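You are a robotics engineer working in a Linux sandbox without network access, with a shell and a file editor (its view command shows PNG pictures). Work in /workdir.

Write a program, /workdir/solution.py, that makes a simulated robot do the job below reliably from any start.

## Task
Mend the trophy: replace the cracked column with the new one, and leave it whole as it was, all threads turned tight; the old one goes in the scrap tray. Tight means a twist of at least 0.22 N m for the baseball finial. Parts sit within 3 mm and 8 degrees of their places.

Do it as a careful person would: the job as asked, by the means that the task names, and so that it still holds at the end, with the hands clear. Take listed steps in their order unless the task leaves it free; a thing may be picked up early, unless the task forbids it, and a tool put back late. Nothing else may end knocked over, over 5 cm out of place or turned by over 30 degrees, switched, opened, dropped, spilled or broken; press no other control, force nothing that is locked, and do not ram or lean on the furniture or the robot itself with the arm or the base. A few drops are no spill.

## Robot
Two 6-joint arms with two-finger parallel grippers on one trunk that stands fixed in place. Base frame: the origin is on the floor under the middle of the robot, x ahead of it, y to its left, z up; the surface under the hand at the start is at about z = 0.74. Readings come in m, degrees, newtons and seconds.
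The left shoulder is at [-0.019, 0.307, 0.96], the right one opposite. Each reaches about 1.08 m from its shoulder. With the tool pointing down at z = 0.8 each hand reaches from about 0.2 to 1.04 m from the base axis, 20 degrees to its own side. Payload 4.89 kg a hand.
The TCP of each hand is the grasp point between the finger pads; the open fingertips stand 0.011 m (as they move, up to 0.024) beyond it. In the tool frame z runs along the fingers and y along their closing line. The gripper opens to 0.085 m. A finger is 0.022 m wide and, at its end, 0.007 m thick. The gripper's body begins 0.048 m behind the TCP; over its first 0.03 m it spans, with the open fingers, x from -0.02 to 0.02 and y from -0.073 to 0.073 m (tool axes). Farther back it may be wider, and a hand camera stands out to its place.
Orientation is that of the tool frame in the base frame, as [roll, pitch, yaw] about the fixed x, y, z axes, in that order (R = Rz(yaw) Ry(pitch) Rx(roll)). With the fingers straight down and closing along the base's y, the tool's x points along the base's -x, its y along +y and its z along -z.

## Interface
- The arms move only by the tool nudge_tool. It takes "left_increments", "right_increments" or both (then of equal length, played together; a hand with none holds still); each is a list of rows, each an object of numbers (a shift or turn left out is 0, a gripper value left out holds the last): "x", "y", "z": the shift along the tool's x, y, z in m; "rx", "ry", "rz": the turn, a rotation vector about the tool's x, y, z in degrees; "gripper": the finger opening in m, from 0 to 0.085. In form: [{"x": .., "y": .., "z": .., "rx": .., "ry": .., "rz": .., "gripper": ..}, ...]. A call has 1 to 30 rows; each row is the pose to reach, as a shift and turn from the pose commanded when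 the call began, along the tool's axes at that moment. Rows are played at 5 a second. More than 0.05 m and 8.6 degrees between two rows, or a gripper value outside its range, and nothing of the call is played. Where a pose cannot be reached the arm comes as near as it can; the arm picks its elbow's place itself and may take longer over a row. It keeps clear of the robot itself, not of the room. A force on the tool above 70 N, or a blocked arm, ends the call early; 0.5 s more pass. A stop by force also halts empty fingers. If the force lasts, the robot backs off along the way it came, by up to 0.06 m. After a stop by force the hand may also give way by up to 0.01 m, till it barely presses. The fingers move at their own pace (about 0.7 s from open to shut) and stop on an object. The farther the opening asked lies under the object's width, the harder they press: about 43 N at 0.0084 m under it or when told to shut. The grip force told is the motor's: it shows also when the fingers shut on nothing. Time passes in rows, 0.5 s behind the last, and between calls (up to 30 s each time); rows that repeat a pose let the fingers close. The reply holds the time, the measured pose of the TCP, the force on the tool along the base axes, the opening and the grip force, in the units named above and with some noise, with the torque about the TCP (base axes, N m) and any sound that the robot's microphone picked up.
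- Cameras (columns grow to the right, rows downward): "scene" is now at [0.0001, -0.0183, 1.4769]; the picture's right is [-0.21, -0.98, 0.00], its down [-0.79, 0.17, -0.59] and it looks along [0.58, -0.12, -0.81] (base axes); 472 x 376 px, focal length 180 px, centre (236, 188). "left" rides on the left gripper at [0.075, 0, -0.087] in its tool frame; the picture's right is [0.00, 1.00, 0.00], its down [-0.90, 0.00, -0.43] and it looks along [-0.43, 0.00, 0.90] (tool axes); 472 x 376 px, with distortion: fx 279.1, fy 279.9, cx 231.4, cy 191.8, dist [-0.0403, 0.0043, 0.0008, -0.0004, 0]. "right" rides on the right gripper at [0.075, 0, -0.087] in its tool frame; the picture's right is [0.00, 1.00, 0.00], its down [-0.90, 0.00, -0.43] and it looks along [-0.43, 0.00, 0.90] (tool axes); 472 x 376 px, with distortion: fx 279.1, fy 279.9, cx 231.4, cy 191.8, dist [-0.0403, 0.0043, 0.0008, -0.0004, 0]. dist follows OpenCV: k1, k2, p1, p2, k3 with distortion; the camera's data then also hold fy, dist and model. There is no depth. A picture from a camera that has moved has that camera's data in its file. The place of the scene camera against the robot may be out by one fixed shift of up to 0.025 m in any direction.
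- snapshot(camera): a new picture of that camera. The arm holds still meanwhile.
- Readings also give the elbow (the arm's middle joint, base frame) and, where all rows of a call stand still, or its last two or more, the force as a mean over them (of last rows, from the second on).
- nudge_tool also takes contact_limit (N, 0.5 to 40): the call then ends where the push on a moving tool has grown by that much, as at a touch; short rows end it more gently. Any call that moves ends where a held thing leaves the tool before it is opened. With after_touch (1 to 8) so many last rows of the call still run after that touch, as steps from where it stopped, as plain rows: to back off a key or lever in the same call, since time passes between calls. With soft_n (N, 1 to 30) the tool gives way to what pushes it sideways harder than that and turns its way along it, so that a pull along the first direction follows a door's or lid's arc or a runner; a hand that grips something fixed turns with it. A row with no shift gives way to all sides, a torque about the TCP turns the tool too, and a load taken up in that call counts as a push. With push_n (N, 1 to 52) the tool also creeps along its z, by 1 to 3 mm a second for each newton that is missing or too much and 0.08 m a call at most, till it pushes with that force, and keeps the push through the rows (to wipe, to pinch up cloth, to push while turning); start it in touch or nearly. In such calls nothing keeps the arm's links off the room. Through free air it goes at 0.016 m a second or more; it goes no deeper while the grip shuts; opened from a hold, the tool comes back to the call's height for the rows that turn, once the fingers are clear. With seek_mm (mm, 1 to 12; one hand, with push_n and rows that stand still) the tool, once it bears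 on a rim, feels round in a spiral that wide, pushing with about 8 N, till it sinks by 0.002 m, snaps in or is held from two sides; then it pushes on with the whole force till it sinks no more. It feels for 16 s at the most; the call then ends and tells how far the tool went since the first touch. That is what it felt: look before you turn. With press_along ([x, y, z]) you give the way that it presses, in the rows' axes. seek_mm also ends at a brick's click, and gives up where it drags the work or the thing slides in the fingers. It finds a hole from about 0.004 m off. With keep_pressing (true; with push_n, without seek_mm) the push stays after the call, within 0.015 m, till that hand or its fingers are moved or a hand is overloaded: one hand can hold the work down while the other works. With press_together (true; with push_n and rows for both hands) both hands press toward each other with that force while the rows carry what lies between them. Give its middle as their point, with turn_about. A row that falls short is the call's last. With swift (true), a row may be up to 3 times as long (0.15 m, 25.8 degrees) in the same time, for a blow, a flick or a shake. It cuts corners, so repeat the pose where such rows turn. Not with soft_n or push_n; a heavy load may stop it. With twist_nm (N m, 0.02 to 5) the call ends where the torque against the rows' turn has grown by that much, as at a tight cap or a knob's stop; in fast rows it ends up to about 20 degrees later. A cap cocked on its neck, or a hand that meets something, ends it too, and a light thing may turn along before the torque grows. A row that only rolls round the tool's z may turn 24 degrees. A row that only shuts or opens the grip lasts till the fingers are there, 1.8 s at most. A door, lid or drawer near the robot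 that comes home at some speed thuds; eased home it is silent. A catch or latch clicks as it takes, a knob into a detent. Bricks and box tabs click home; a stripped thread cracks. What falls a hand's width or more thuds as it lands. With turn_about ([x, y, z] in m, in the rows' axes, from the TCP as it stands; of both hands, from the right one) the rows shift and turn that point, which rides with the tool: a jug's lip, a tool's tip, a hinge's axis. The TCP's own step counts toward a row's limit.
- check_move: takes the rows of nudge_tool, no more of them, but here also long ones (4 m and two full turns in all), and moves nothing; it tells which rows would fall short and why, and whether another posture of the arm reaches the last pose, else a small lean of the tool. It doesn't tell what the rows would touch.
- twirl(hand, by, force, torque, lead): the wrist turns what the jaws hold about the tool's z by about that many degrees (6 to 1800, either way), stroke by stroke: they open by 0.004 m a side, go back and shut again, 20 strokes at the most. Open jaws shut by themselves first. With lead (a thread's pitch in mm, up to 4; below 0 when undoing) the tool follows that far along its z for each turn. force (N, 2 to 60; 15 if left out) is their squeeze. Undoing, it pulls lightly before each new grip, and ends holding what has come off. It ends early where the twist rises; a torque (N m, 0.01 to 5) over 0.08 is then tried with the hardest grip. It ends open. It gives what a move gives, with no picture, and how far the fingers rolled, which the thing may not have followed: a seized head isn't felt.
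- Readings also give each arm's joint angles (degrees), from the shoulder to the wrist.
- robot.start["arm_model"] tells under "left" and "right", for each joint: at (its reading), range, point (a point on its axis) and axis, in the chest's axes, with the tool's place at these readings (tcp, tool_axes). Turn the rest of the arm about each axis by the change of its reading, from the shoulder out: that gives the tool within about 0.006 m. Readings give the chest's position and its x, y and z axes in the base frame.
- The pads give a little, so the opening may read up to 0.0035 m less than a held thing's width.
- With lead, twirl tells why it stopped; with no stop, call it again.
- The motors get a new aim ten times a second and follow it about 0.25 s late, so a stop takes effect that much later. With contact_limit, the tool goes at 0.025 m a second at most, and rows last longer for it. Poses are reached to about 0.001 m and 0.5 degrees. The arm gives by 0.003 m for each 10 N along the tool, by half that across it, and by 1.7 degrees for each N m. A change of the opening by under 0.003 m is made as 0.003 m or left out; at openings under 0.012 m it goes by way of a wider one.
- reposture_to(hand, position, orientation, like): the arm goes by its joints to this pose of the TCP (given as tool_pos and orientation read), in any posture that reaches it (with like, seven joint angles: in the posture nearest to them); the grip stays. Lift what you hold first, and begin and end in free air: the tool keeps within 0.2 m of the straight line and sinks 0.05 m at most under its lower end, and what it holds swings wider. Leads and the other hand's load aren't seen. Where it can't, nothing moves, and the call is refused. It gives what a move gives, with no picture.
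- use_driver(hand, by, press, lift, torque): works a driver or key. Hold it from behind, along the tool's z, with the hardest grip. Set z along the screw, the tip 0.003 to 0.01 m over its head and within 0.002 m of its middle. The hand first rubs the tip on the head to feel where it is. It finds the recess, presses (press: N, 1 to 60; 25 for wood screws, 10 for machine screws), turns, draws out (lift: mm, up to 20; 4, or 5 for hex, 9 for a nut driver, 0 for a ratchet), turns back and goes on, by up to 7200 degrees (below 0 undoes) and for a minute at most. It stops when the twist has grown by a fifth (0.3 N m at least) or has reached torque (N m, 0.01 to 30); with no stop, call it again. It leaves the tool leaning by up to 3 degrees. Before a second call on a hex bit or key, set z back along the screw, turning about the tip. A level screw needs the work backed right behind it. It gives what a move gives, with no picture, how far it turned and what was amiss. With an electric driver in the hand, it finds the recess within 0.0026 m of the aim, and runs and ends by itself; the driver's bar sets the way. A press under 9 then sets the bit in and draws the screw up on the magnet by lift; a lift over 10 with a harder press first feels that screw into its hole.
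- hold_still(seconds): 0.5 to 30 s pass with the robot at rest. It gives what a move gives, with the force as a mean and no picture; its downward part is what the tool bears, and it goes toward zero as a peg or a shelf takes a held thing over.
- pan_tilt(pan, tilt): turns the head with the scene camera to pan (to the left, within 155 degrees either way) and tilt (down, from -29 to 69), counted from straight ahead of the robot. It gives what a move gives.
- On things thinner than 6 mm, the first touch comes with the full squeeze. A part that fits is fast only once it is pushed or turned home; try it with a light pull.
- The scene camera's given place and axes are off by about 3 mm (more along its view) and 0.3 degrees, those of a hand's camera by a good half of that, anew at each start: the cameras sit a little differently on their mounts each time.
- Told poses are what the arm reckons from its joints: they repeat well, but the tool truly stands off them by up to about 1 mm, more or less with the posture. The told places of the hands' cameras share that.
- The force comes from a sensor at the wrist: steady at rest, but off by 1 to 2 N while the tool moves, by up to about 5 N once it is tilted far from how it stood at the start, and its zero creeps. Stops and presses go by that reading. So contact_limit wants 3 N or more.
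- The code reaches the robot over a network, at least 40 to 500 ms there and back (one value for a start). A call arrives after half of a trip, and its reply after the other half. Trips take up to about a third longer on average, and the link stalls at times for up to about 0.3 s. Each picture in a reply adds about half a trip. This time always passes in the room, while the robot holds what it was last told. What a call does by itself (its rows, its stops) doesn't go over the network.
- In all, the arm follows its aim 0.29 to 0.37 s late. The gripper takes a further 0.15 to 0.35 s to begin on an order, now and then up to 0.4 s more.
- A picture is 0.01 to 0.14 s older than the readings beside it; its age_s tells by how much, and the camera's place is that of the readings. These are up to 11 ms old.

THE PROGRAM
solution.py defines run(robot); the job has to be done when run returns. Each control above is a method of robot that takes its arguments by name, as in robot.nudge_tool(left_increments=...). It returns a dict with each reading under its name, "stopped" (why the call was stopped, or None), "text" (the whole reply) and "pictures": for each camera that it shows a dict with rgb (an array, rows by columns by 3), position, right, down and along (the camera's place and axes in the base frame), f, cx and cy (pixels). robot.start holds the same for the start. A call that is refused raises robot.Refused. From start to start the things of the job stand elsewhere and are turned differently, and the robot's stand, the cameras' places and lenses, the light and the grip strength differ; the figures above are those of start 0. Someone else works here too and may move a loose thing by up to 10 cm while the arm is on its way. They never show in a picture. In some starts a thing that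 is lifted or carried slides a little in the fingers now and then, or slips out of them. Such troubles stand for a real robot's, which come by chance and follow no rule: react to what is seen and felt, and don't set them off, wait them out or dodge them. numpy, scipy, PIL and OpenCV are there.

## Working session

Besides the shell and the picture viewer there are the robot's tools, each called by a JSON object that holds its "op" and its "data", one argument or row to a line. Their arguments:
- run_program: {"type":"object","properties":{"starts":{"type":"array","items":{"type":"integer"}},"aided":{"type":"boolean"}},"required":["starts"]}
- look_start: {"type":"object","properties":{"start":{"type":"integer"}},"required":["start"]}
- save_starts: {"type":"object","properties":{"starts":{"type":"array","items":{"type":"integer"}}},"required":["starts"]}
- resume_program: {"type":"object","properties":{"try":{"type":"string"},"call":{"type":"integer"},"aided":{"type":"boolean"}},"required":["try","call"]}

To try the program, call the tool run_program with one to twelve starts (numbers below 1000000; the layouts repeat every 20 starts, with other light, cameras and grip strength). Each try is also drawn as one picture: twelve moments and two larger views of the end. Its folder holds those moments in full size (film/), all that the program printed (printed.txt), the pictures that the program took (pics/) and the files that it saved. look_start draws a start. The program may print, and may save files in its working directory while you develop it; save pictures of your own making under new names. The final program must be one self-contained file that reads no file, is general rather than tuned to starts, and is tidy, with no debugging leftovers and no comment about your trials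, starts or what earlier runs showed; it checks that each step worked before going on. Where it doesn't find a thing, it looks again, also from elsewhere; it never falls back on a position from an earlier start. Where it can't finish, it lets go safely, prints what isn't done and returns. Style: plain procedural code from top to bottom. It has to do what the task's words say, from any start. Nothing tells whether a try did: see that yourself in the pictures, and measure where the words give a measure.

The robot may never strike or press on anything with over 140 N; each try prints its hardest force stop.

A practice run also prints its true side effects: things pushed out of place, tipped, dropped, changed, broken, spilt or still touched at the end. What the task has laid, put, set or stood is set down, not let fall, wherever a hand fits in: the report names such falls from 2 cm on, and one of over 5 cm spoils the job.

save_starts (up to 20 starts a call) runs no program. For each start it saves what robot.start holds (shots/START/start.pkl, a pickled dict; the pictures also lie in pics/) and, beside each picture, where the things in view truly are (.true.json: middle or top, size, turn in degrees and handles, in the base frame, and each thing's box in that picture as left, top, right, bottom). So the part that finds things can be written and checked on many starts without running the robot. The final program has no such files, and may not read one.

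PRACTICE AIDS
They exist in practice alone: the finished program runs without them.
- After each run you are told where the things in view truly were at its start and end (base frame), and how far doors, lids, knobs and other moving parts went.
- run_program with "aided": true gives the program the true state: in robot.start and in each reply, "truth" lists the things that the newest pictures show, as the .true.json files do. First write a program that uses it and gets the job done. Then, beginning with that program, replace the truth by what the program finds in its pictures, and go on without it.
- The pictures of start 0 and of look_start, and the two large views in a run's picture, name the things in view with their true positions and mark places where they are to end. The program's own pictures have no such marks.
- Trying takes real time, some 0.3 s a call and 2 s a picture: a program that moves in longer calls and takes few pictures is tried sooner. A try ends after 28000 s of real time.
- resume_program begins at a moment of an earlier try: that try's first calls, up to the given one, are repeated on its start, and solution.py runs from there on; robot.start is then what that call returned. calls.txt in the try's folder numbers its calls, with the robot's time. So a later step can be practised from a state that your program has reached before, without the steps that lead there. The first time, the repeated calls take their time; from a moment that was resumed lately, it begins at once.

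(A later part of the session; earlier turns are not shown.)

```bash
cd /workdir; cat mock.py; cat mk.sh tr.sh lg.sh gs.py vlib.py build.sh; nproc; ls runs
```

```text
"""kinematic mock with a painter renderer and chance troubles"""
import sys,os,copy,numpy as np,pickle,importlib.util,time,cv2,traceback,io,contextlib
from types import SimpleNamespace as NS
from scipy.spatial.transform import Rotation as Rot
import vis0
def load():
    spec=importlib.util.spec_from_file_location('sol','/workdir/solution.py'); M=importlib.util.module_from_spec(spec); spec.loader.exec_module(M); return M
COL={'gold':(205,160,60),'blue':(35,55,130),'white':(215,218,228),None:(120,120,125)}
def lathe_quads(shape,n=28):
    o=shape.outline; a=np.arange(n+1)*2*np.pi/n; Q=[];dark=[]
    for k,((r0,z0),(r1,z1)) in enumerate(zip(o,o[1:])):
        m=max(1,int(abs(z1-z0)/0.008))
        for j in range(m):
            ra,rb=r0+(r1-r0)*j/m,r0+(r1-r0)*(j+1)/m; za,zb=z0+(z1-z0)*j/m,z0+(z1-z0)*(j+1)/m
            P=lambda r,z,a:np.stack([r*np.cos(a),r*np.sin(a),z+0*a],-1)
            Q.append(np.stack([P(ra,za,a[:-1]),P(ra,za,a[1:]),P(rb,zb,a[1:]),P(rb,zb,a[:-1])],1))
            dark+=[0.55 if min(r0,r1)==0 else (0.6 if shape.colour=='blue' and 0.004<abs(z1-z0)<0.005 else 1)]*n
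    return np.vstack(Q),np.array(dark)
def box_quads(lo,hi,cell=0.012):
    Q=[]
    for ax in range(3):
        u,v=(ax+1)%3,(ax+2)%3
        us,vs=[np.linspace(lo[k],hi[k],int((hi[k]-lo[k])/cell)+2) for k in (u,v)]
        for side,w in ((-1,lo[ax]),(1,hi[ax])):
            for u0,u1 in zip(us,us[1:]):
                for v0,v1 in zip(vs,vs[1:]):
                    q=np.zeros((4,3)); q[:,ax]=w; q[:,u]=[u0,u1,u1,u0]; q[:,v]=[v0,v0,v1,v1]; Q.append(q[::side])
    return np.array(Q)
class Mock:
    class Refused(Exception): pass
    def __init__(s,i,seed,slip,move):
        s.M=M=load(); s.rng=np.random.default_rng(seed); s.slip,s.move=slip,move
        s.start=dict(vis0.start(i)); th=vis0.things(i)
        s.r={k:v for k,v in s.start.items() if k not in('pictures',)}
        s.p=np.array(s.r['right_tool_pos']); s.R=Rot.from_euler('xyz',s.r['right_orientation'],degrees=True).as_matrix()
        s.w=0.085; s.held=None; s.t=0; s.out=0.0; s.ev=[]; s.pics=0; s.calls=0; s.tight=True; s.mingap=1; s.minroom=1
        W=M.S; W.arm=M.measure_arm(s.start); W.unscrewed=0; W.held=None
        b=th['trophy base']; W.trophy=np.array([*b['centre'][:2],b['yaw']]); W.stack=[M.OLD,M.RING,M.DISC,M.RISER,M.URN,M.FINIAL]; s.urnyaw=b['yaw']
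        W.free=None; W.table_tone={}; W.mounting=np.zeros(6)
        v=M.make_view(s.start['pictures']['scene'],'scene'); W.leaflet=M.find_leaflet(v); W.tray=M.find_tray(v); M.find_table(v); s.top=W.top; s.free=W.free
        c=th['new column']['centre'] if 'new column' in th else NEWAT[i]
        W.loose={M.NEW:M.body(M.NEW,[c[0],c[1],0.74])}
        pos,ax=M.camera_of(s.start['pictures']['right']); s.cam=s.R.T@(pos-s.p),s.R.T@ax
        s.mount=np.r_[s.rng.normal(0,0.001,3),s.rng.normal(0,0.002,3)]; s.sceneoff=s.rng.normal(0,0.006,3)
        s.mesh={n:lathe_quads(sh) for n,sh in M.SHAPES.items()}
        H=[]
        for half in np.split(M.HANDLES,2):
            for a,b2 in zip(half,half[1:]):
                for t in (0,.33,.67): q=a+t*(b2-a); H.append(box_quads(q-0.002,q+0.002))
        H=np.vstack(H); s.mesh[M.URN]=(np.vstack([s.mesh[M.URN][0],H]),np.r_[s.mesh[M.URN][1],np.ones(len(H))])
        s.base=box_quads([-.065,-.045,0],[.065,.045,.032],0.006)
        s.tray=np.vstack([box_quads([-.07,-.085,0],[.07,.085,.004],0.008)]+[box_quads([x-.002,-.085,0],[x+.002,.085,.03]) for x in(-.068,.068)]+[box_quads([-.07,y-.002,0],[.07,y+.002,.03]) for y in(-.083,.083)])
        s.pic0=s.start['pictures']; s.start['pictures']={c:s.render(c) for c in('scene','right')}
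    def note(s,*a): s.ev.append('%d:'%s.t+' '.join(map(str,a))); s.log('MOCK',*a)
    def log(s,*a):
        with open('log.txt','a') as f: print(*a,file=f)
    def bodies(s):
        M=s.M; B=M.trophy_bodies()+list(M.S.loose.values())
        for b in B:
            if b.name==M.URN and M.URN in M.S.stack: b.axes=M.turned(s.urnyaw)
        return B+([s.inhand()] if s.held else [])
    def inhand(s): return s.M.body(s.held.name,s.p+s.R@s.held.foot,s.R@s.held.axes)
    def render(s,cam):
        M=s.M; W=M.S; pic=dict(s.pic0[cam])
        if cam=='right':
            ax=s.R@s.cam[1]; pic.update(position=s.p+s.R@s.cam[0],right=ax[:,0],down=ax[:,1],along=ax[:,2])
        pos,ax=M.camera_of(pic)
        v=NS(position=pos,axes=ax,focal=np.array([pic['f'],pic.get('fy',pic['f'])]),centre=np.array([pic['cx'],pic['cy']]),dist=np.array(pic.get('dist',np.zeros(5))))
        if cam=='right': M.remount(v,s.mount)
        else: v.position=v.position+s.sceneoff
        K=3; im=np.zeros((376*K,472*K,3),np.uint8); im[:]=(150,105,50)
        def paint(Q,C,sort=True,shade=True):
            n=M.unit(np.cross(Q[:,2]-Q[:,0],Q[:,3]-Q[:,1])); c=Q.mean(1); d=v.position-c; z=(Q-v.position)@v.axes[:,2]
            px=M.project(v,Q); keep=((n*d).sum(1)>0)&(z.min(1)>0.015)&(np.abs(px-[236,188]).max(-1).min(1)<330)&(np.abs(px).max((1,2))<900)
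            if shade: C=C*(0.55+0.35*np.maximum(n@M.unit(np.array([-.3,.2,.9])),0)+0.15*np.maximum((n*M.unit(d)).sum(1),0))[:,None]
            idx=np.flatnonzero(keep); idx=idx[np.argsort(-np.linalg.norm(d[idx],axis=1))]
            P=np.round(((px+0.5)*K-0.5)*16).astype(np.int32); C=np.clip(C,0,255).astype(int).tolist()
            for k in idx: cv2.fillConvexPoly(im,P[k],C[k],cv2.LINE_8,4)
        if not hasattr(s,'tab'):
            g=s.top[(np.round(s.top[:,0]*100)%2==0)&(np.round(s.top[:,1]*100)%2==0)]
            s.tab=g[:,None]+0.0101*np.array([[-1,-1,0],[1,-1,0],[1,1,0],[-1,1,0]])
        paint(s.tab,np.tile((150.,145,135),(len(s.tab),1)),shade=False)
        Q=[];C=[]
        def add(q,foot,axes,col,dark=None): Q.append(foot+q@axes.T); C.append(np.outer(np.ones(len(q)) if dark is None else dark,col))
        for b in s.bodies():
            if b.shape is None: add(s.base,b.foot,b.axes,COL['white'])
            else: add(s.mesh[b.name][0],b.foot,b.axes,COL[b.shape.colour],s.mesh[b.name][1])
        add(s.tray,np.r_[W.tray[:2],.74],M.turned(W.tray[2]),(170,38,38))
        if W.leaflet is not None:
            A=M.turned(W.leaflet[2]); add(box_quads([-.21,0,-.002],[.21,.327,0],0.02),np.r_[W.leaflet[:2],.74]-A[:,1]*M.LEAFLET[1]/2,A@Rot.from_euler('x',54,degrees=True).as_matrix(),(235,238,250))
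        tip=M.finger_reach(s.w)
        for y0,y1 in((s.w/2,s.w/2+.007),(-s.w/2-.007,-s.w/2)): add(box_quads([-.011,y0,tip-.05],[.011,y1,tip],0.006),s.p,s.R,(40,40,42))
        paint(np.vstack(Q),np.vstack(C))
        im=cv2.GaussianBlur(cv2.resize(im,(472,376),interpolation=cv2.INTER_AREA).astype(np.float32),(0,0),0.6)
        pic['rgb']=np.clip(im+s.rng.normal(0,1.5,im.shape),0,255).astype(np.uint8); return pic
    def snapshot(s,camera):
        s.pics+=1; s.t+=0.4; return dict(s.r,pictures={camera:s.render(camera)})
    def pan_tilt(s,**k): return dict(s.r)
    def stacktop(s):
        M=s.M; return 0.74+0.037+sum(M.SHAPES[n].height for n in M.S.stack)
    def onrod(s,b): return np.linalg.norm(b.foot[:2]-s.M.S.trophy[:2])<0.004 and b.foot[2]<0.959 and s.M.tilt(b)<20
    def floor(s,b):
        M=s.M
        if s.onrod(b): return 0.955 if b.name==M.FINIAL else s.stacktop()
        if np.linalg.norm(b.foot[:2]-M.S.trophy[:2])<b.shape.width/2 and b.foot[2]>0.95: return 0.959
        return 0.744 if max(M.box_gaps(M.middle(b),M.S.tray,M.TRAY)[:2])<0 else 0.74
    def standing(s,b): return s.M.flipped(b) if b.shape.two_faced and b.axes[2,2]<0 else b
    def lay(s,name,xy,tip,yaw):
        M=s.M; b=M.body(name,np.zeros(3),M.turned(yaw)@Rot.from_euler('y',tip,degrees=True).as_matrix())
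        b.foot+=[*(xy-M.middle(b)[:2]),0]; b.foot[2]+=(0.744 if max(M.box_gaps(M.middle(b),M.S.tray,M.TRAY)[:2])<0 else 0.74)-M.underside(b); M.S.loose[name]=b
    def spot(s,name,near,r):
        M=s.M
        for k in range(500):
            xy=near[:2]+s.rng.uniform(-1,1,2)*r*(1+k/100)/1.42
            if M.distance(np.r_[xy,0.75],['table',name])>0.032 and np.linalg.norm(s.free[:,:2]-xy,axis=1).min()<0.06: return xy
    LIE={'new column':[0,90,90],'cracked column':[0,90,90],'column ring':[0],'marble disc':[0],'cup riser':[0,105,180],'urn':[0,65,120],'finial':[0,82,82]}
    def release(s,fall=False):
        M=s.M; W=M.S; b=s.standing(s.inhand()); s.held=None; n=b.name
        if s.onrod(b):
            W.stack.append(n); gap=b.foot[2]-s.stacktop()+b.shape.height
            if n==M.URN: s.urnyaw=M.bearing(b.axes[:,0])
            if n==M.FINIAL: W.unscrewed=0.008; s.tight=False
            elif gap>0.003: s.note('let fall on rod',n,round(gap,4))
        elif fall: s.lay(n,s.spot(n,b.foot,0.06),s.rng.choice(s.LIE[n]),s.rng.uniform(0,360)); s.note('landed',n,M.middle(W.loose[n]).round(3),round(M.tilt(W.loose[n])))
        else:
            gap=M.underside(b)-s.floor(b)
            if gap>0.003: s.note('let fall',n,round(gap,4))
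            t=M.tilt(b); up=t<25
            if not up: s.note('set down tilted',n,round(t))
            s.lay(n,M.middle(b)[:2],0 if up else min([x for x in s.LIE[n] if x] or [0],key=lambda x:abs(x-t)),M.bearing(b.axes[:,0 if up else 2]))
    def grip(s,w):
        M=s.M; W=M.S
        if s.held and w>s.w+0.003: s.release()
        s.fin=False
        if s.held: return
        if w<s.w:
            for b in s.bodies():
                if b.name not in s.LIE: continue
                pts=np.vstack([M.circle(r,h,48) for r,h in zip(b.shape.radii[::3],b.shape.heights[::3])]); L=(b.foot+pts@b.axes.T-s.p)@s.R
                L=L[(np.abs(L[:,0])<0.011)&(L[:,2]<M.finger_reach(w+0.01))&(L[:,2]>-0.03)]
                if len(L) and np.abs(L[:,1]).max()<s.w/2+0.002 and np.ptp(L[:,1])>w and (b.name in W.loose or b.name==W.stack[-1]):
                    s.w=np.ptp(L[:,1])-0.002; off=(L[:,1].max()+L[:,1].min())/2
                    if abs(off)>0.003: s.note('off-centre grip',b.name,round(off,4))
                    if b.name==M.FINIAL and b.name in W.stack and W.unscrewed<0.0079: s.fin=True; return
                    s.held=M.body(b.name,s.R.T@(b.foot-s.p)-[0,off,0],s.R.T@b.axes)
                    W.loose.pop(b.name) if b.name in W.loose else W.stack.pop(); return
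        s.w=w
    fin=False
    def nudge_tool(s,right_increments=None,left_increments=None,**kw):
        M=s.M; W=M.S; stop=None; rows=right_increments or []; assert len(rows)<=30; s.calls+=1
        p0,R0=s.p,s.R; F=[0,0,0]; T=[0,0,0]
        if s.fin and not hasattr(s,'z0'): s.z0=0
        for r in rows:
            p=p0+R0@[r['x'],r['y'],r['z']]; R=R0@Rot.from_rotvec([r['rx'],r['ry'],r['rz']],degrees=True).as_matrix()
            rv=Rot.from_matrix(s.R.T@R).as_rotvec(degrees=True); d=np.linalg.norm(p-s.p)
            if d>0.05 or not(np.linalg.norm(rv)<=8.6 or (abs(rv[2])<=24 and np.hypot(*rv[:2])<0.1 and d<0.001)): s.note('REFUSED',d,rv); raise s.Refused('row')
            s.t+=max(0.2,d/0.025 if 'contact_limit' in kw else 0)
            a=s.p; s.R=R; n=int(d/0.0005)+1 if 'contact_limit' in kw else 1
            for k in range(1,n+1):
                q=s.p; s.p=a+(p-a)*k/n; down=s.p[2]<q[2]-1e-6
                if s.held and down:
                    b=s.standing(s.inhand())
                    if M.underside(b)<s.floor(b)-0.0015:
                        stop='force'; 
                        if 'contact_limit' not in kw: s.note('RAM with',b.name)
                if down and not s.fin and M.FINIAL in W.stack and np.linalg.norm(s.p[:2]-W.trophy[:2])<0.005 and s.p[2]-M.finger_reach(s.w)<0.942: stop='force'
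                if stop: break
            if s.held and s.held.name==M.FINIAL and s.onrod(s.inhand()) and rv[2]>1 and s.inhand().foot[2]<0.9555:
                s.release(); s.fin=True; W.unscrewed=0.00789
            if s.fin:
                W.unscrewed=W.unscrewed-rv[2]/360*0.00125
                if rv[2]<0 and W.unscrewed<0.0001: T=[0,0,0.4]
                if W.unscrewed<=0: W.unscrewed=0; T=[0,0,0.45]; s.tight=True; stop='twist' if 'twist_nm' in kw else None
                elif W.unscrewed>=0.008:
                    W.unscrewed=0.008; s.w+=0.01; s.grip(s.w-0.02)
                elif r['z']<-0.001 and not rv[2]: F=[0,0,-4]
            pose=M.pose_of(s.p,s.R); room,roll,_=M.arm_at(pose); s.minroom=min(s.minroom,room)
            if not(abs(roll)<175 and abs(roll-s.r['right_joint angles'][6])<60): s.note('ROLL',round(float(roll)),round(s.r['right_joint angles'][6]))
            s.r['right_joint angles']=[0]*6+[float(roll)]
            if 'gripper' in r: s.grip(r['gripper'])
            near=[b.name for b in W.loose.values() if np.linalg.norm(M.middle(b)-s.p)<0.045]+['trophy']*bool(np.linalg.norm(s.p[:2]-W.trophy[:2])<0.035)
            W.held=s.held; g=M.clearance(pose,s.w,near+['table']*bool(s.held),loaded=bool(s.held)); W.held=None
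            if g<s.mingap: s.mingap=g; s.where=round(s.t)
            if s.held and d>0.002 and not stop:
                if s.rng.random()<s.slip: s.note('SLIP',s.held.name); s.release(True); s.w=max(s.w-0.01,0)
                elif s.rng.random()<s.slip*3 and not s.onrod(s.inhand()):
                    b=M.move_bodies([s.held],s.rng.normal(0,0.0015,3)*[1,0,1],[0,s.rng.normal(0,0.04),0],M.middle(s.held))[0]; s.held=b; s.log('MOCK slide')
            if d>0.01 and W.loose and s.rng.random()<s.move:
                n=s.rng.choice(list(W.loose)); b=W.loose[n]
                if np.linalg.norm(M.middle(b)-s.p)>0.1 and n!=M.OLD: s.lay(n,s.spot(n,b.foot,0.1),M.tilt(b),M.bearing(b.axes[:,0])+s.rng.normal(0,15)); s.note('MOVED',n,(M.middle(W.loose[n])-M.middle(b)).round(3))
            if stop: break
        s.t+=0.8
        s.r.update({'right_tool_pos':s.p.tolist(),'right_orientation':Rot.from_matrix(s.R).as_euler('xyz',degrees=True).tolist(),'right_gripper_width':float(s.w),'stopped':stop,'clock':round(s.t,1),'right_mean force':F,'right_force':F,'right_wrist_torque':T,'text':''})
        return dict(s.r)
NEWAT={}
if __name__=='__main__':
    slip,move=float(sys.argv[1]),float(sys.argv[2])
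    for i in map(int,sys.argv[3:]):
        os.chdir('/workdir'); m=Mock(i%20,i,slip,move); P=load(); M=m.M
        os.system(f'rm -rf /tmp/mock/{i}'); os.makedirs(f'/tmp/mock/{i}'); os.chdir(f'/tmp/mock/{i}'); t=time.process_time(); out=io.StringIO()
        try:
            with contextlib.redirect_stdout(out): P.run(m)
        except Exception: print(i,traceback.format_exc()[-900:])
        W=M.S; ok=W.stack==[M.NEW,M.RING,M.DISC,M.RISER,M.URN,M.FINIAL] and W.unscrewed==0 and m.tight and abs(M.wrap(m.urnyaw-W.trophy[2],180))<6 and abs(M.underside(W.loose[M.OLD])-0.744)<1e-3
        print(i,'OK' if ok else 'FAIL','sim',round(m.t),'calls',m.calls,'pics',m.pics,'cpu',round(time.process_time()-t),'room',round(m.minroom,3),'gap',round(m.mingap,3),m.where,'|','; '.join(m.ev)[:600],'|',out.getvalue().replace('\n',' ').replace('The trophy is mended, and the cracked column is in the scrap tray.','done').replace('Mishap with the ','')[:600],flush=True)
#!/bin/bash
# mk.sh slip move starts...
export OMP_NUM_THREADS=1 OPENBLAS_NUM_THREADS=1; a=$1; b=$2; shift; shift
printf "%s\n" "$@" | xargs -P2 -n1 python3 /workdir/mock.py $a $b 2>&1
#!/bin/bash
# tr.sh run pattern before [after]
grep -m${5:-1} -B$3 -A${4:-0} "$2" runs/$1/log.txt | ./lg.sh 250 | sed -e 's/ cpu [0-9]*//' -e 's/ j7 [-0-9.]*//' 
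#!/bin/bash
sed -e 's/real [0-9]* //' -e 's/the force on the tool changed by as much as was asked.*/FORCE/' -e 's/stopped in//' -e 's/(right hand)//' -e "s/{'contact_limit': \([0-9.]*\)}/CL\1/" -e "s/'//g" -e 's/; the commanded pose.*//' | grep -v "^      |  row" | cut -c1-${1:-240}
import re,glob,sys,collections
R=collections.defaultdict(list)
for f in sorted(glob.glob(f'runs/{sys.argv[1]}_start*/log.txt')):
    L=[l for l in open(f)]; step=''
    for i,l in enumerate(L):
        if l.startswith('STEP'): step=l[5:].strip()
        if 'grasp.close_to' in l:
            F=eval(re.search(r' F (\[.*?\])',l).group(1)); w=float(re.search(r' w ([\d.]+)',l).group(1)); e=eval(re.search(r'err (\[.*?\])',l).group(1))
            prev=[x for x in L[:i] if x.startswith('  play')][-1]; F0=eval(re.search(r' F (\[.*?\])',prev).group(1)); e0=eval(re.search(r'err (\[.*?\])',prev).group(1))
            nxt=[x for x in L[i+1:i+12] if x.startswith(('  play','TROUBLE'))][:2]; w2=float((re.search(r' w ([\d.]+)',nxt[0]) or [0,0])[1])
            R[step].append('%s:%.1f>%.1f/F%+.0f/z%+.1f%s'%(f.split('start')[1].split('/')[0],w*1000,w2*1000,F[2]-F0[2],e[2]-e0[2],'!!' if any('TROUBLE' in x for x in nxt) else ''))
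for k,v in R.items(): print(k,' '.join(v))
import numpy as np,cv2,data,mont,pickle,glob,sys,re,vis0,os,time
exec(''.join(open(f'/workdir/src/{n}.py').read() for n in ('10_head','20_kin','40_see','45_fit','50_find') if os.path.exists(f'/workdir/src/{n}.py')))
def LOG(*a): pass
TN={'trophy urn':URN,'baseball finial':FINIAL}
def nm(n): return TN.get(n,n)
MOUNT=pickle.load(open('/workdir/ba.pkl','rb'))[1]
S.free=None; S.mounting=np.zeros(6); S.table_tone={}; S.held=None; S.loose={}; S.stack=[]; S.leaflet=S.tray=S.trophy=None
S.camera=(np.array([0.075,0,-0.087]),Rotation.from_euler('zxy',[90,0,-25.46],degrees=True).as_matrix())
_cur=[None]
def tbody(T,name):
    t=T[name]; return body(name,np.array(t['centre'])-SHAPES[name].height/2*UP,turned(t['yaw']))
def getview(f,mount=True):
    """loads a picture of runs 007-010 and sets S to the true state"""
    pic,T,st=data.load(f); T={nm(k):v for k,v in T.items()}
    run=f.split('/')[-2]; cam='right' if '_right_' in f else 'scene'
    S.free=st['free']; S.reply=st['reply']
    if _cur[0]!=run:
        _cur[0]=run; S.table_tone={}
        s0=vis0.start(int(run.split('start')[1])%20)
        p=s0['pictures']['right']; P,A=camera_of(p); R=Rotation.from_euler('xyz',s0['right_orientation'],degrees=True).as_matrix()
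        S.camera=(R.T@(P-s0['right_tool_pos']),R.T@A)
    if mount: S.mounting=MOUNT.get(run,np.zeros(6)).copy()
    v=make_view(pic,cam); v.T=T; v.st=st; v.f=f; v.rgb=pic['rgb']; v.label=re.search(r'\d+_([a-z_A-Z]+?)_(right|scene|left)',f.split('/')[-1]).group(1)
    S.stack=[nm(n) for n in st['stack']]; S.tray,S.leaflet=st['tray'],st['leaflet']
    S.trophy=np.array([*T['trophy base']['centre'][:2],T['trophy base']['yaw']]) if 'trophy base' in T else st['trophy']
    S.loose={nm(n):body(nm(n),[p[0],p[1],TABLE],turned(p[2])) for n,p in st['loose'].items()}
    S.held=None; v.held=nm(st['held']) if st['held'] else None
    if v.held and v.held in T and v.tool is not None:
        b=tbody(T,v.held); S.held=body(v.held,v.tool[1].T@(b.foot-v.tool[0]),v.tool[1].T@b.axes)
    return v
def draw(v,bodies,others=(),col=(0,255,0),text=None,pad=8):
    p,a,o=lines(v,bodies,others)
    if len(p)==0: return np.zeros((460,460,3),np.uint8)
    px=project(v,p); lo,hi=px.min(0),px.max(0); c=(lo+hi)/2; h=(hi-lo).max()/2+pad
    k=460/(2*h); M=np.array([[-k,0,230+k*c[0]],[0,-k,230+k*c[1]]])
    im=cv2.warpAffine(np.ascontiguousarray(v.rgb[...,::-1]).astype(np.uint8),M,(460,460),flags=cv2.INTER_CUBIC)
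    for q,oo in zip(px@M[:,:2].T+M[:,2],o): cv2.circle(im,(int(round(q[0])),int(round(q[1]))),1,col if oo>=0 else (255,255,0),-1)
    cv2.putText(im,v.f.split('/')[-2][4:]+'/'+v.f.split('/')[-1][:14]+' '+(text or ''),(3,12),0,0.45,(255,255,255),1)
    return im
#!/bin/bash
cd /workdir && cat "$@" > solution.py && python3 -m py_compile solution.py && wc -l solution.py
2
002_start0
003_start0
004_start1
004_start2
004_start3
004_start4
005_start3
006_start3
007_start0
007_start1
007_start10
007_start11
007_start2
007_start3
007_start4
007_start5
007_start6
007_start7
007_start8
007_start9
008_start0
008_start10
008_start3
008_start4
008_start6
008_start7
009_start12
009_start13
009_start14
009_start15
009_start16
009_start17
009_start18
009_start19
009_start27
009_start47
009_start67
009_start7
010_start107
010_start27
010_start47
010_start67
010_start7
010_start87
011_start20
011_start21
011_start22
011_start23
011_start24
011_start25
011_start26
011_start27
011_start28
011_start29
011_start30
011_start32
012_start0
012_start3
012_start5
012_start8
013_start3
013_start9
```

```bash
cd /workdir; for k in 20 21 22 23 24 25 26 27 28 29 30 32; do echo "== $k"; grep -E "TROUBLE|^survey|^calibrate|^tray" runs/011_start$k/log.txt | cut -c1-200; done
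```

```text
== 20
survey [0.8, -0.3, -86.8] [0.5, 0.2, -91.0] [0.5, -0.2, -68.0] True
calibrate [0.5, -0.2, -66.8] 0.7706999778747559 [-0.7956, 2.1693, -1.7916, -1.7855, 1.5058, 0.7697]
TROUBLE the urn slipped out of the fingers
TROUBLE the fingers missed the urn
TROUBLE the column ring slipped out of the fingers
tray [0.5, 0.2, -90.5]
TROUBLE the new column slipped out of the fingers
TROUBLE the fingers cannot get at the new column
TROUBLE the fingers cannot get at the new column
TROUBLE the fingers cannot get at the new column
TROUBLE the fingers cannot get at the new column
TROUBLE the fingers cannot get at the new column
TROUBLE the fingers cannot get at the new column
== 21
survey [0.7, -0.2, -109.2] [0.4, 0.2, -89.5] [0.3, -0.1, 60.0] True
calibrate [0.3, -0.1, 58.7] 0.7250000238418579 [-0.5, -0.3, 0.8, -3.6, 1.1, 0.0]
tray [0.398, 0.2265, 1.5]
TROUBLE the scrap tray is not below the hand
tray [0.399, 0.2275, 0.0]
TROUBLE the marble disc is not seen in its place
TROUBLE the arm was stopped on its way (stopped in row 14 (right hand): the force on the tool passed its limit at 70 N (the readings are from after the stop); the commanded pose is now the measured on
== 22
survey [0.7, -0.1, -94.5] [0.4, 0.2, -89.5] [0.5, -0.0, -80.0] True
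calibrate [0.5, -0.0, -77.1] 0.7699999809265137 [0.2998, -0.8868, 0.5089, -0.5896, 1.7839, 0.0322]
tray [0.4005, 0.226, 0.0]
TROUBLE the cup riser slipped out of the fingers
== 23
survey [0.6, -0.2, -88.8] [0.4, 0.2, 89.0] [0.4, -0.1, 84.0] True
calibrate [0.5, -0.2, 81.9] 0.795199990272522 [-1.5014, 0.6766, -0.6664, -1.5544, -0.5667, 0.0142]
tray [0.4, 0.2, 3.0]
TROUBLE the new column slipped out of the fingers
== 24
survey [0.8, -0.1, -105.8] [0.4, 0.2, 90.5] [0.4, -0.3, -24.0] True
calibrate [0.4, -0.3, -23.1] 0.7975999712944031 [0.0189, 0.1435, -0.1725, -0.9195, -0.8827, -0.1264]
tray [0.5, 0.2, 4.5]
== 25
survey [0.8, -0.0, -87.0] [0.5, 0.3, 90.5] [0.6, -0.2, 68.0] True
calibrate [0.6, -0.2, 66.2] 0.7429999709129333 [0.8793, 0.6453, -0.2305, -2.0215, 2.2605, 1.2269]
tray [0.4465, 0.23, 0.0]
== 26
survey [0.7, 0.0, -84.2] [0.5, 0.3, 92.0] [0.4, -0.1, 48.0] True
calibrate [0.4, -0.1, 44.5] 0.7867000102996826 [0.6, -0.7, -3.1, -0.8, -0.1, -0.8]
tray [0.5, 0.3, 89.5]
== 27
survey [0.8, -0.3, -89.0] [0.4, 0.1, -89.0] [0.3, -0.3, -52.0] True
calibrate [0.3, -0.3, -52.1] 0.7993999719619751 [-0.5, 2.1, 0.0, -1.5, 4.1, 1.0]
tray [0.4, 0.1, 3.0]
TROUBLE the column ring slipped out of the fingers
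TROUBLE the finial is not where it was
TROUBLE the finial is not where it was
== 28
survey [0.8, -0.1, -79.8] [0.4, 0.2, -90.5] [0.5, -0.1, 56.0] True
calibrate [0.5, -0.1, 58.2] 0.7985000014305115 [-1.3634, 1.4944, 1.5606, -1.2869, 0.4952, 0.459]
tray [0.476, 0.1765, 0.0]
TROUBLE the finial is not where it was
== 29
survey [0.7, -0.1, -89.0] [0.4, 0.2, 90.5] [0.5, -0.1, 72.0] True
calibrate [0.5, -0.1, 67.7] 0.7461000084877014 [0.3966, -0.6431, 0.3515, -2.7967, -1.2391, 0.2041]
TROUBLE the cup riser slipped out of the fingers
TROUBLE the cup riser slipped out of the fingers
TROUBLE the cup riser slipped out of the fingers
TROUBLE the marble disc slipped out of the fingers
tray [0.447, 0.225, 2.5]
TROUBLE the marble disc is not seen in its place
TROUBLE the arm was stopped on its way (stopped in row 20 (right hand): the arm was blocked (forearm on something outside); the commanded pose is now the measured one)
TROUBLE the arm was stopped on its way (stopped in row 21 (right hand): the arm was blocked (forearm on something outside); the commanded pose is now the measured one)
TROUBLE the arm was stopped on its way (stopped in row 18 (right hand): the force on the tool passed its limit at 70 N (the readings are from after the stop); the commanded pose is now the measured on
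TROUBLE the arm was stopped on its way (stopped in row 30 (right hand): the force on the tool passed its limit at 70 N (the readings are from after the stop); the commanded pose is now the measured on
TROUBLE the marble disc is not seen in its place
TROUBLE the arm was stopped on its way (stopped in row 26 (right hand): the force on the tool passed its limit at 70 N (the readings are from after the stop); the commanded pose is now the measured on
== 30
survey [0.8, 0.0, -85.0] [0.5, 0.3, -88.0] [0.5, -0.1, 72.0] True
calibrate [0.5, -0.1, 66.9] 0.7648000121116638 [0.6321, 0.5088, -1.6023, -2.1919, -0.3932, -0.1032]
TROUBLE the arm was stopped on its way (stopped in row 20 (right hand): the arm was blocked (forearm on something outside); the commanded pose is now the measured one)
tray [0.496, 0.2785, -0.5]
== 32
survey [0.7, -0.2, -72.2] [0.5, 0.0, 14.5] [0.4, -0.2, -84.0] True
calibrate [0.4, -0.2, -85.6] 0.7573000192642212 [2.4, 0.3, -1.4, -3.6, -0.2, -0.8]
TROUBLE the fingers missed the finial
calibrate [0.4, -0.2, -66.2] 0.7573999762535095 [2.4, 0.1, -1.9, -5.1, -0.3, -1.0]
tray [0.5, 0.0, 13.5]
TROUBLE the new column is not where it was
TROUBLE the cup riser could not be taken up
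TROUBLE the cup riser could not be taken up
TROUBLE the cup riser could not be taken up
TROUBLE the cup riser could not be taken up
TROUBLE the cup riser could not be taken up
TROUBLE the cup riser could not be taken up
TROUBLE the cup riser could not be taken up
```

```bash
cd /workdir; grep -nE "^STEP|TROUBLE|see_trophy|handles|^calibrate|base \[" runs/011_start21/log.txt | sed -e 's/; *\(cracked\|new\|ring\|disc\|riser\|finial\|tray\|leaflet\)[^;]*//g' | cut -c1-170 | tail -90
```

```text
4:      = base [0.313, -0.101, 0.849] y-121.0 t0; column ring [0.313, -0.101, 0.853] y-121.0 t0; urn [0.313, -0.101, 0.923] y-121.0 t0
17:calibrate [0.3, -0.1, 58.7] 0.7250000238418579 [-0.5, -0.3, 0.8, -3.6, 1.1, 0.0]
18:STEP finding the new column
28:STEP taking off the finial
33:see_trophy [-0.0222, -0.1137] 0.7678999900817871 1.3563
69:      = base [0.312, -0.102, 0.85] y-116.0 t0; column ring [0.312, -0.102, 0.854] y-115.0 t0; urn [0.313, -0.102, 0.924] y-102.0 t0
71:      = base [0.312, -0.103, 0.85] y-116.0 t0; column ring [0.312, -0.102, 0.853] y-115.0 t0; urn [0.313, -0.102, 0.923] y-102.0 t0
73:      = base [0.312, -0.102, 0.85] y-116.0 t1; column ring [0.312, -0.102, 0.854] y-115.0 t1; urn [0.313, -0.102, 0.924] y-102.0 t1
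75:      = base [0.312, -0.103, 0.85] y-116.0 t0; column ring [0.312, -0.102, 0.853] y-115.0 t0; urn [0.313, -0.102, 0.923] y-102.0 t0
77:      = base [0.312, -0.103, 0.849] y-116.0 t0; column ring [0.312, -0.103, 0.853] y-115.0 t0; urn [0.312, -0.103, 0.923] y-102.0 t0
84:      = base [0.312, -0.103, 0.85] y-116.0 t0
86:      = base [0.311, -0.103, 0.85] y-116.0 t0; column ring [0.311, -0.103, 0.853] y-115.0 t0; urn [0.311, -0.102, 0.923] y-102.0 t0
88:      = base [0.312, -0.103, 0.85] y-116.0 t0; column ring [0.312, -0.103, 0.853] y-115.0 t0; urn [0.312, -0.103, 0.923] y-102.0 t0
90:      = base [0.312, -0.103, 0.849] y-116.0 t0
94:      = base [0.311, -0.103, 0.849] y-116.0 t0
96:      = base [0.312, -0.101, 0.85] y-112.0 t0; column ring [0.312, -0.101, 0.853] y-112.0 t0; urn [0.312, -0.101, 0.923] y-99.0 t0
98:      = base [0.311, -0.101, 0.85] y-112.0 t0; column ring [0.312, -0.101, 0.853] y-111.0 t0; urn [0.311, -0.101, 0.923] y-99.0 t0
100:      = base [0.312, -0.101, 0.85] y-112.0 t0
102:      = base [0.312, -0.101, 0.849] y-112.0 t0; urn [0.312, -0.101, 0.923] y-99.0 t0
138:see_trophy [-0.5495, -0.1239] 0.6705999970436096 1.2489
156:STEP taking off the urn
160:see_trophy [0.3545, -0.1963] 0.6845999956130981 1.2407
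161:handles 23.0 5.5
165:see_trophy [-0.0045, 0.2739] 0.6948999762535095 1.3252
169:see_trophy [-0.0903, -0.2593] 0.7159000039100647 1.2121
177:see_trophy [-0.2835, -0.0137] 0.5889000296592712 1.08
179:handles -3.0 2.8164
186:handles 2.0 9.7
197:handles 1.0 9.8
198:STEP taking off the cup riser
202:see_trophy [0.0123, 0.2352] 0.6951000094413757 1.1739
205:see_trophy [0.4478, -0.3746] 0.72079998254776 1.2375
214:see_trophy [0.0266, 0.1012] 0.6317999958992004 1.0562
231:STEP taking off the marble disc
235:see_trophy [-0.2118, 0.2996] 0.704800009727478 0.8364
238:see_trophy [0.1956, -0.3065] 0.7620999813079834 1.1254
245:see_trophy [-0.405, -0.2757] 0.7792999744415283 1.3202
263:STEP taking off the column ring
267:see_trophy [0.118, 0.1368] 0.7387999892234802 1.3454
270:see_trophy [0.0301, 0.1026] 0.8102999925613403 1.3398
276:see_trophy [-0.0419, 0.4036] 0.795199990272522 1.216
293:STEP scrapping the cracked column
301:see_trophy [-0.0041, -0.2752] 0.8478999733924866 1.185
304:see_trophy [-0.0891, -0.1051] 0.6823999881744385 1.0782
312:see_trophy [2.1399, -1.7491] 0.7325000166893005 0.9056
322:TROUBLE the scrap tray is not below the hand
342:see_trophy [-2.4082, 1.7813] 0.6794999837875366 1.5242
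378:STEP mounting the new column
402:see_trophy [0.2367, 0.013] 0.6829000115394592 1.1868
421:see_trophy [-0.1194, 0.0256] 0.8672000169754028 1.6293
423:STEP mounting the column ring
445:see_trophy [0.5315, -0.5928] 0.7832000255584717 1.3024
464:see_trophy [-0.6435, 1.3259] 0.7901999950408936 1.3322
466:STEP mounting the marble disc
488:see_trophy [0.4697, -0.4019] 0.7329999804496765 1.2911
507:see_trophy [-0.4488, 0.4204] 0.6779999732971191 0.8238
509:TROUBLE the marble disc is not seen in its place
514:see_trophy [0.4138, -0.3022] 0.6937000155448914 1.0481
603:TROUBLE the arm was stopped on its way (stopped in row 14 (right hand): the force on the tool passed its limit at 70 N (the readings are from after the stop); the com
611:see_trophy [-0.542, -0.1867] 0.6708999872207642 1.1442
614:see_trophy [0.1394, -0.1277] 0.6704999804496765 1.1478
616:STEP mounting the cup riser
649:see_trophy [0.1967, 0.2895] 0.6514999866485596 1.1149
680:see_trophy [0.0002, 0.1212] 0.6399000287055969 1.1636
682:STEP mounting the urn
689:handles 0.0 10.7
698:handles -1.0 10.3
706:handles 1.0 10.2
713:see_trophy [-0.1587, 0.0921] 0.7055000066757202 1.1915
715:handles 0.0 7.7
723:handles -2.0 2.8956
740:see_trophy [0.1827, -0.2874] 0.6863999962806702 1.3281
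742:handles 0.0 7.1
743:STEP mounting the finial
775:see_trophy [-0.1959, 0.3541] 0.6531000137329102 1.0849
788:      = base [0.313, -0.101, 0.849] y-112.0 t0; column ring [0.313, -0.101, 0.853] y-109.0 t0; urn [0.313, -0.101, 0.923] y-121.0 t0
792:      = base [0.312, -0.101, 0.85] y-112.0 t0; column ring [0.312, -0.1, 0.853] y-109.0 t0; urn [0.312, -0.1, 0.923] y-121.0 t0
795:      = base [0.312, -0.101, 0.85] y-113.0 t0; column ring [0.312, -0.1, 0.853] y-110.0 t0; urn [0.312, -0.1, 0.923] y-122.0 t0
798:      = base [0.312, -0.1, 0.85] y-113.0 t0
801:      = base [0.311, -0.1, 0.849] y-113.0 t0; column ring [0.311, -0.1, 0.853] y-110.0 t0; urn [0.311, -0.1, 0.923] y-122.0 t0
810:see_trophy [-1.0228, 0.6814] 0.6401000022888184 1.2119
922:      = base [0.311, -0.1, 0.849] y-114.0 t0; urn [0.311, -0.1, 0.923] y-123.0 t0
931:see_trophy [-0.3092, -0.1104] 0.6545000076293945 1.2305
```

```bash
cd /workdir; cat shots/0/pics/*scene*.true.json 2>/dev/null | head -c 3500; ls shots/0 shots/0/*; cat vis0.py | head -40
```

```text
{"time_s": 0.0, "things": [{"name": "trophy base", "centre": [0.503, -0.18, 0.849], "size": [0.13, 0.09, 0.219], "yaw": -67.0, "tilt": 0, "foot_top_z": [0.74, 0.959], "box": [230, 177, 261, 202]}, {"name": "new column", "centre": [0.511, -0.433, 0.775], "size": [0.042, 0.042, 0.07], "yaw": 19.0, "tilt": 0, "foot_top_z": [0.74, 0.81], "box": [288, 169, 300, 184]}, {"name": "column ring", "centre": [0.503, -0.18, 0.853], "size": [0.05, 0.05, 0.012], "yaw": -67.0, "tilt": 0, "foot_top_z": [0.847, 0.859]}, {"name": "marble disc", "centre": [0.503, -0.18, 0.866], "size": [0.058, 0.058, 0.014], "yaw": -67.0, "tilt": 0, "foot_top_z": [0.859, 0.873], "box": [240, 169, 253, 180]}, {"name": "cup riser", "centre": [0.503, -0.18, 0.886], "size": [0.04, 0.04, 0.026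], "yaw": -67.0, "tilt": 0, "foot_top_z": [0.873, 0.899], "box": [242, 169, 251, 176]}, {"name": "trophy urn", "centre": [0.503, -0.18, 0.923], "size": [0.091, 0.057, 0.048], "yaw": -67.0, "tilt": 0, "foot_top_z": [0.899, 0.947], "box": [239, 159, 256, 172]}, {"name": "baseball finial", "centre": [0.503, -0.18, 0.971], "size": [0.035, 0.035, 0.048], "yaw": -67.0, "tilt": 0, "foot_top_z": [0.947, 0.995], "box": [243, 151, 253, 163]}, {"name": "cracked column", "centre": [0.503, -0.18, 0.812], "size": [0.042, 0.042, 0.07], "yaw": -67.0, "tilt": 0, "foot_top_z": [0.777, 0.847], "box": [241, 179, 251, 189]}, {"name": "scrap", "top": [0.46, 0.19, 0.744], "size": [0.134, 0.164], "yaw": -90.0}]}shots/0/start.pkl

shots/0:
pics
start.pkl

shots/0/pics:
000_left.json
000_left.png
000_left.true.json
000_right.json
000_right.png
000_right.true.json
000_scene.json
000_scene.png
000_scene.true.json
import numpy as np, cv2, pickle, json
def project(pic,P):
    d=np.asarray(P,float)-pic['position']
    z=d@pic['along']; z=np.maximum(z,1e-3)
    x=d@pic['right']/z; y=d@pic['down']/z
    if 'dist' in pic:
        k1,k2,p1,p2,k3=pic['dist']; r2=np.minimum(x*x+y*y,3)
        g=1+r2*(k1+r2*(k2+r2*k3))
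        x,y=x*g+2*p1*x*y+p2*(r2+2*x*x),y*g+p1*(r2+2*y*y)+2*p2*x*y
    return np.stack([pic['cx']+pic['f']*x,pic['cy']+pic.get('fy',pic['f'])*y],-1)
def plan_view(pic,z=0.74,res=0.004,xr=(0.1,1.1),yr=(-0.9,0.7)):
    X,Y=np.meshgrid(np.arange(xr[1],xr[0],-res),np.arange(yr[1],yr[0],-res),indexing='ij')
    uv=project(pic,np.stack([X,Y,X*0+z],-1)).astype(np.float32)
    return cv2.remap(pic['rgb'],uv[...,0],uv[...,1],cv2.INTER_LINEAR)
def start(i): return pickle.load(open(f'shots/{i}/start.pkl','rb'))
def things(i):
    th={}
    for c in ['scene','left','right']:
        for t in json.load(open(f'shots/{i}/pics/000_{c}.true.json'))['things']: th[t['name']]=t
    return th
```

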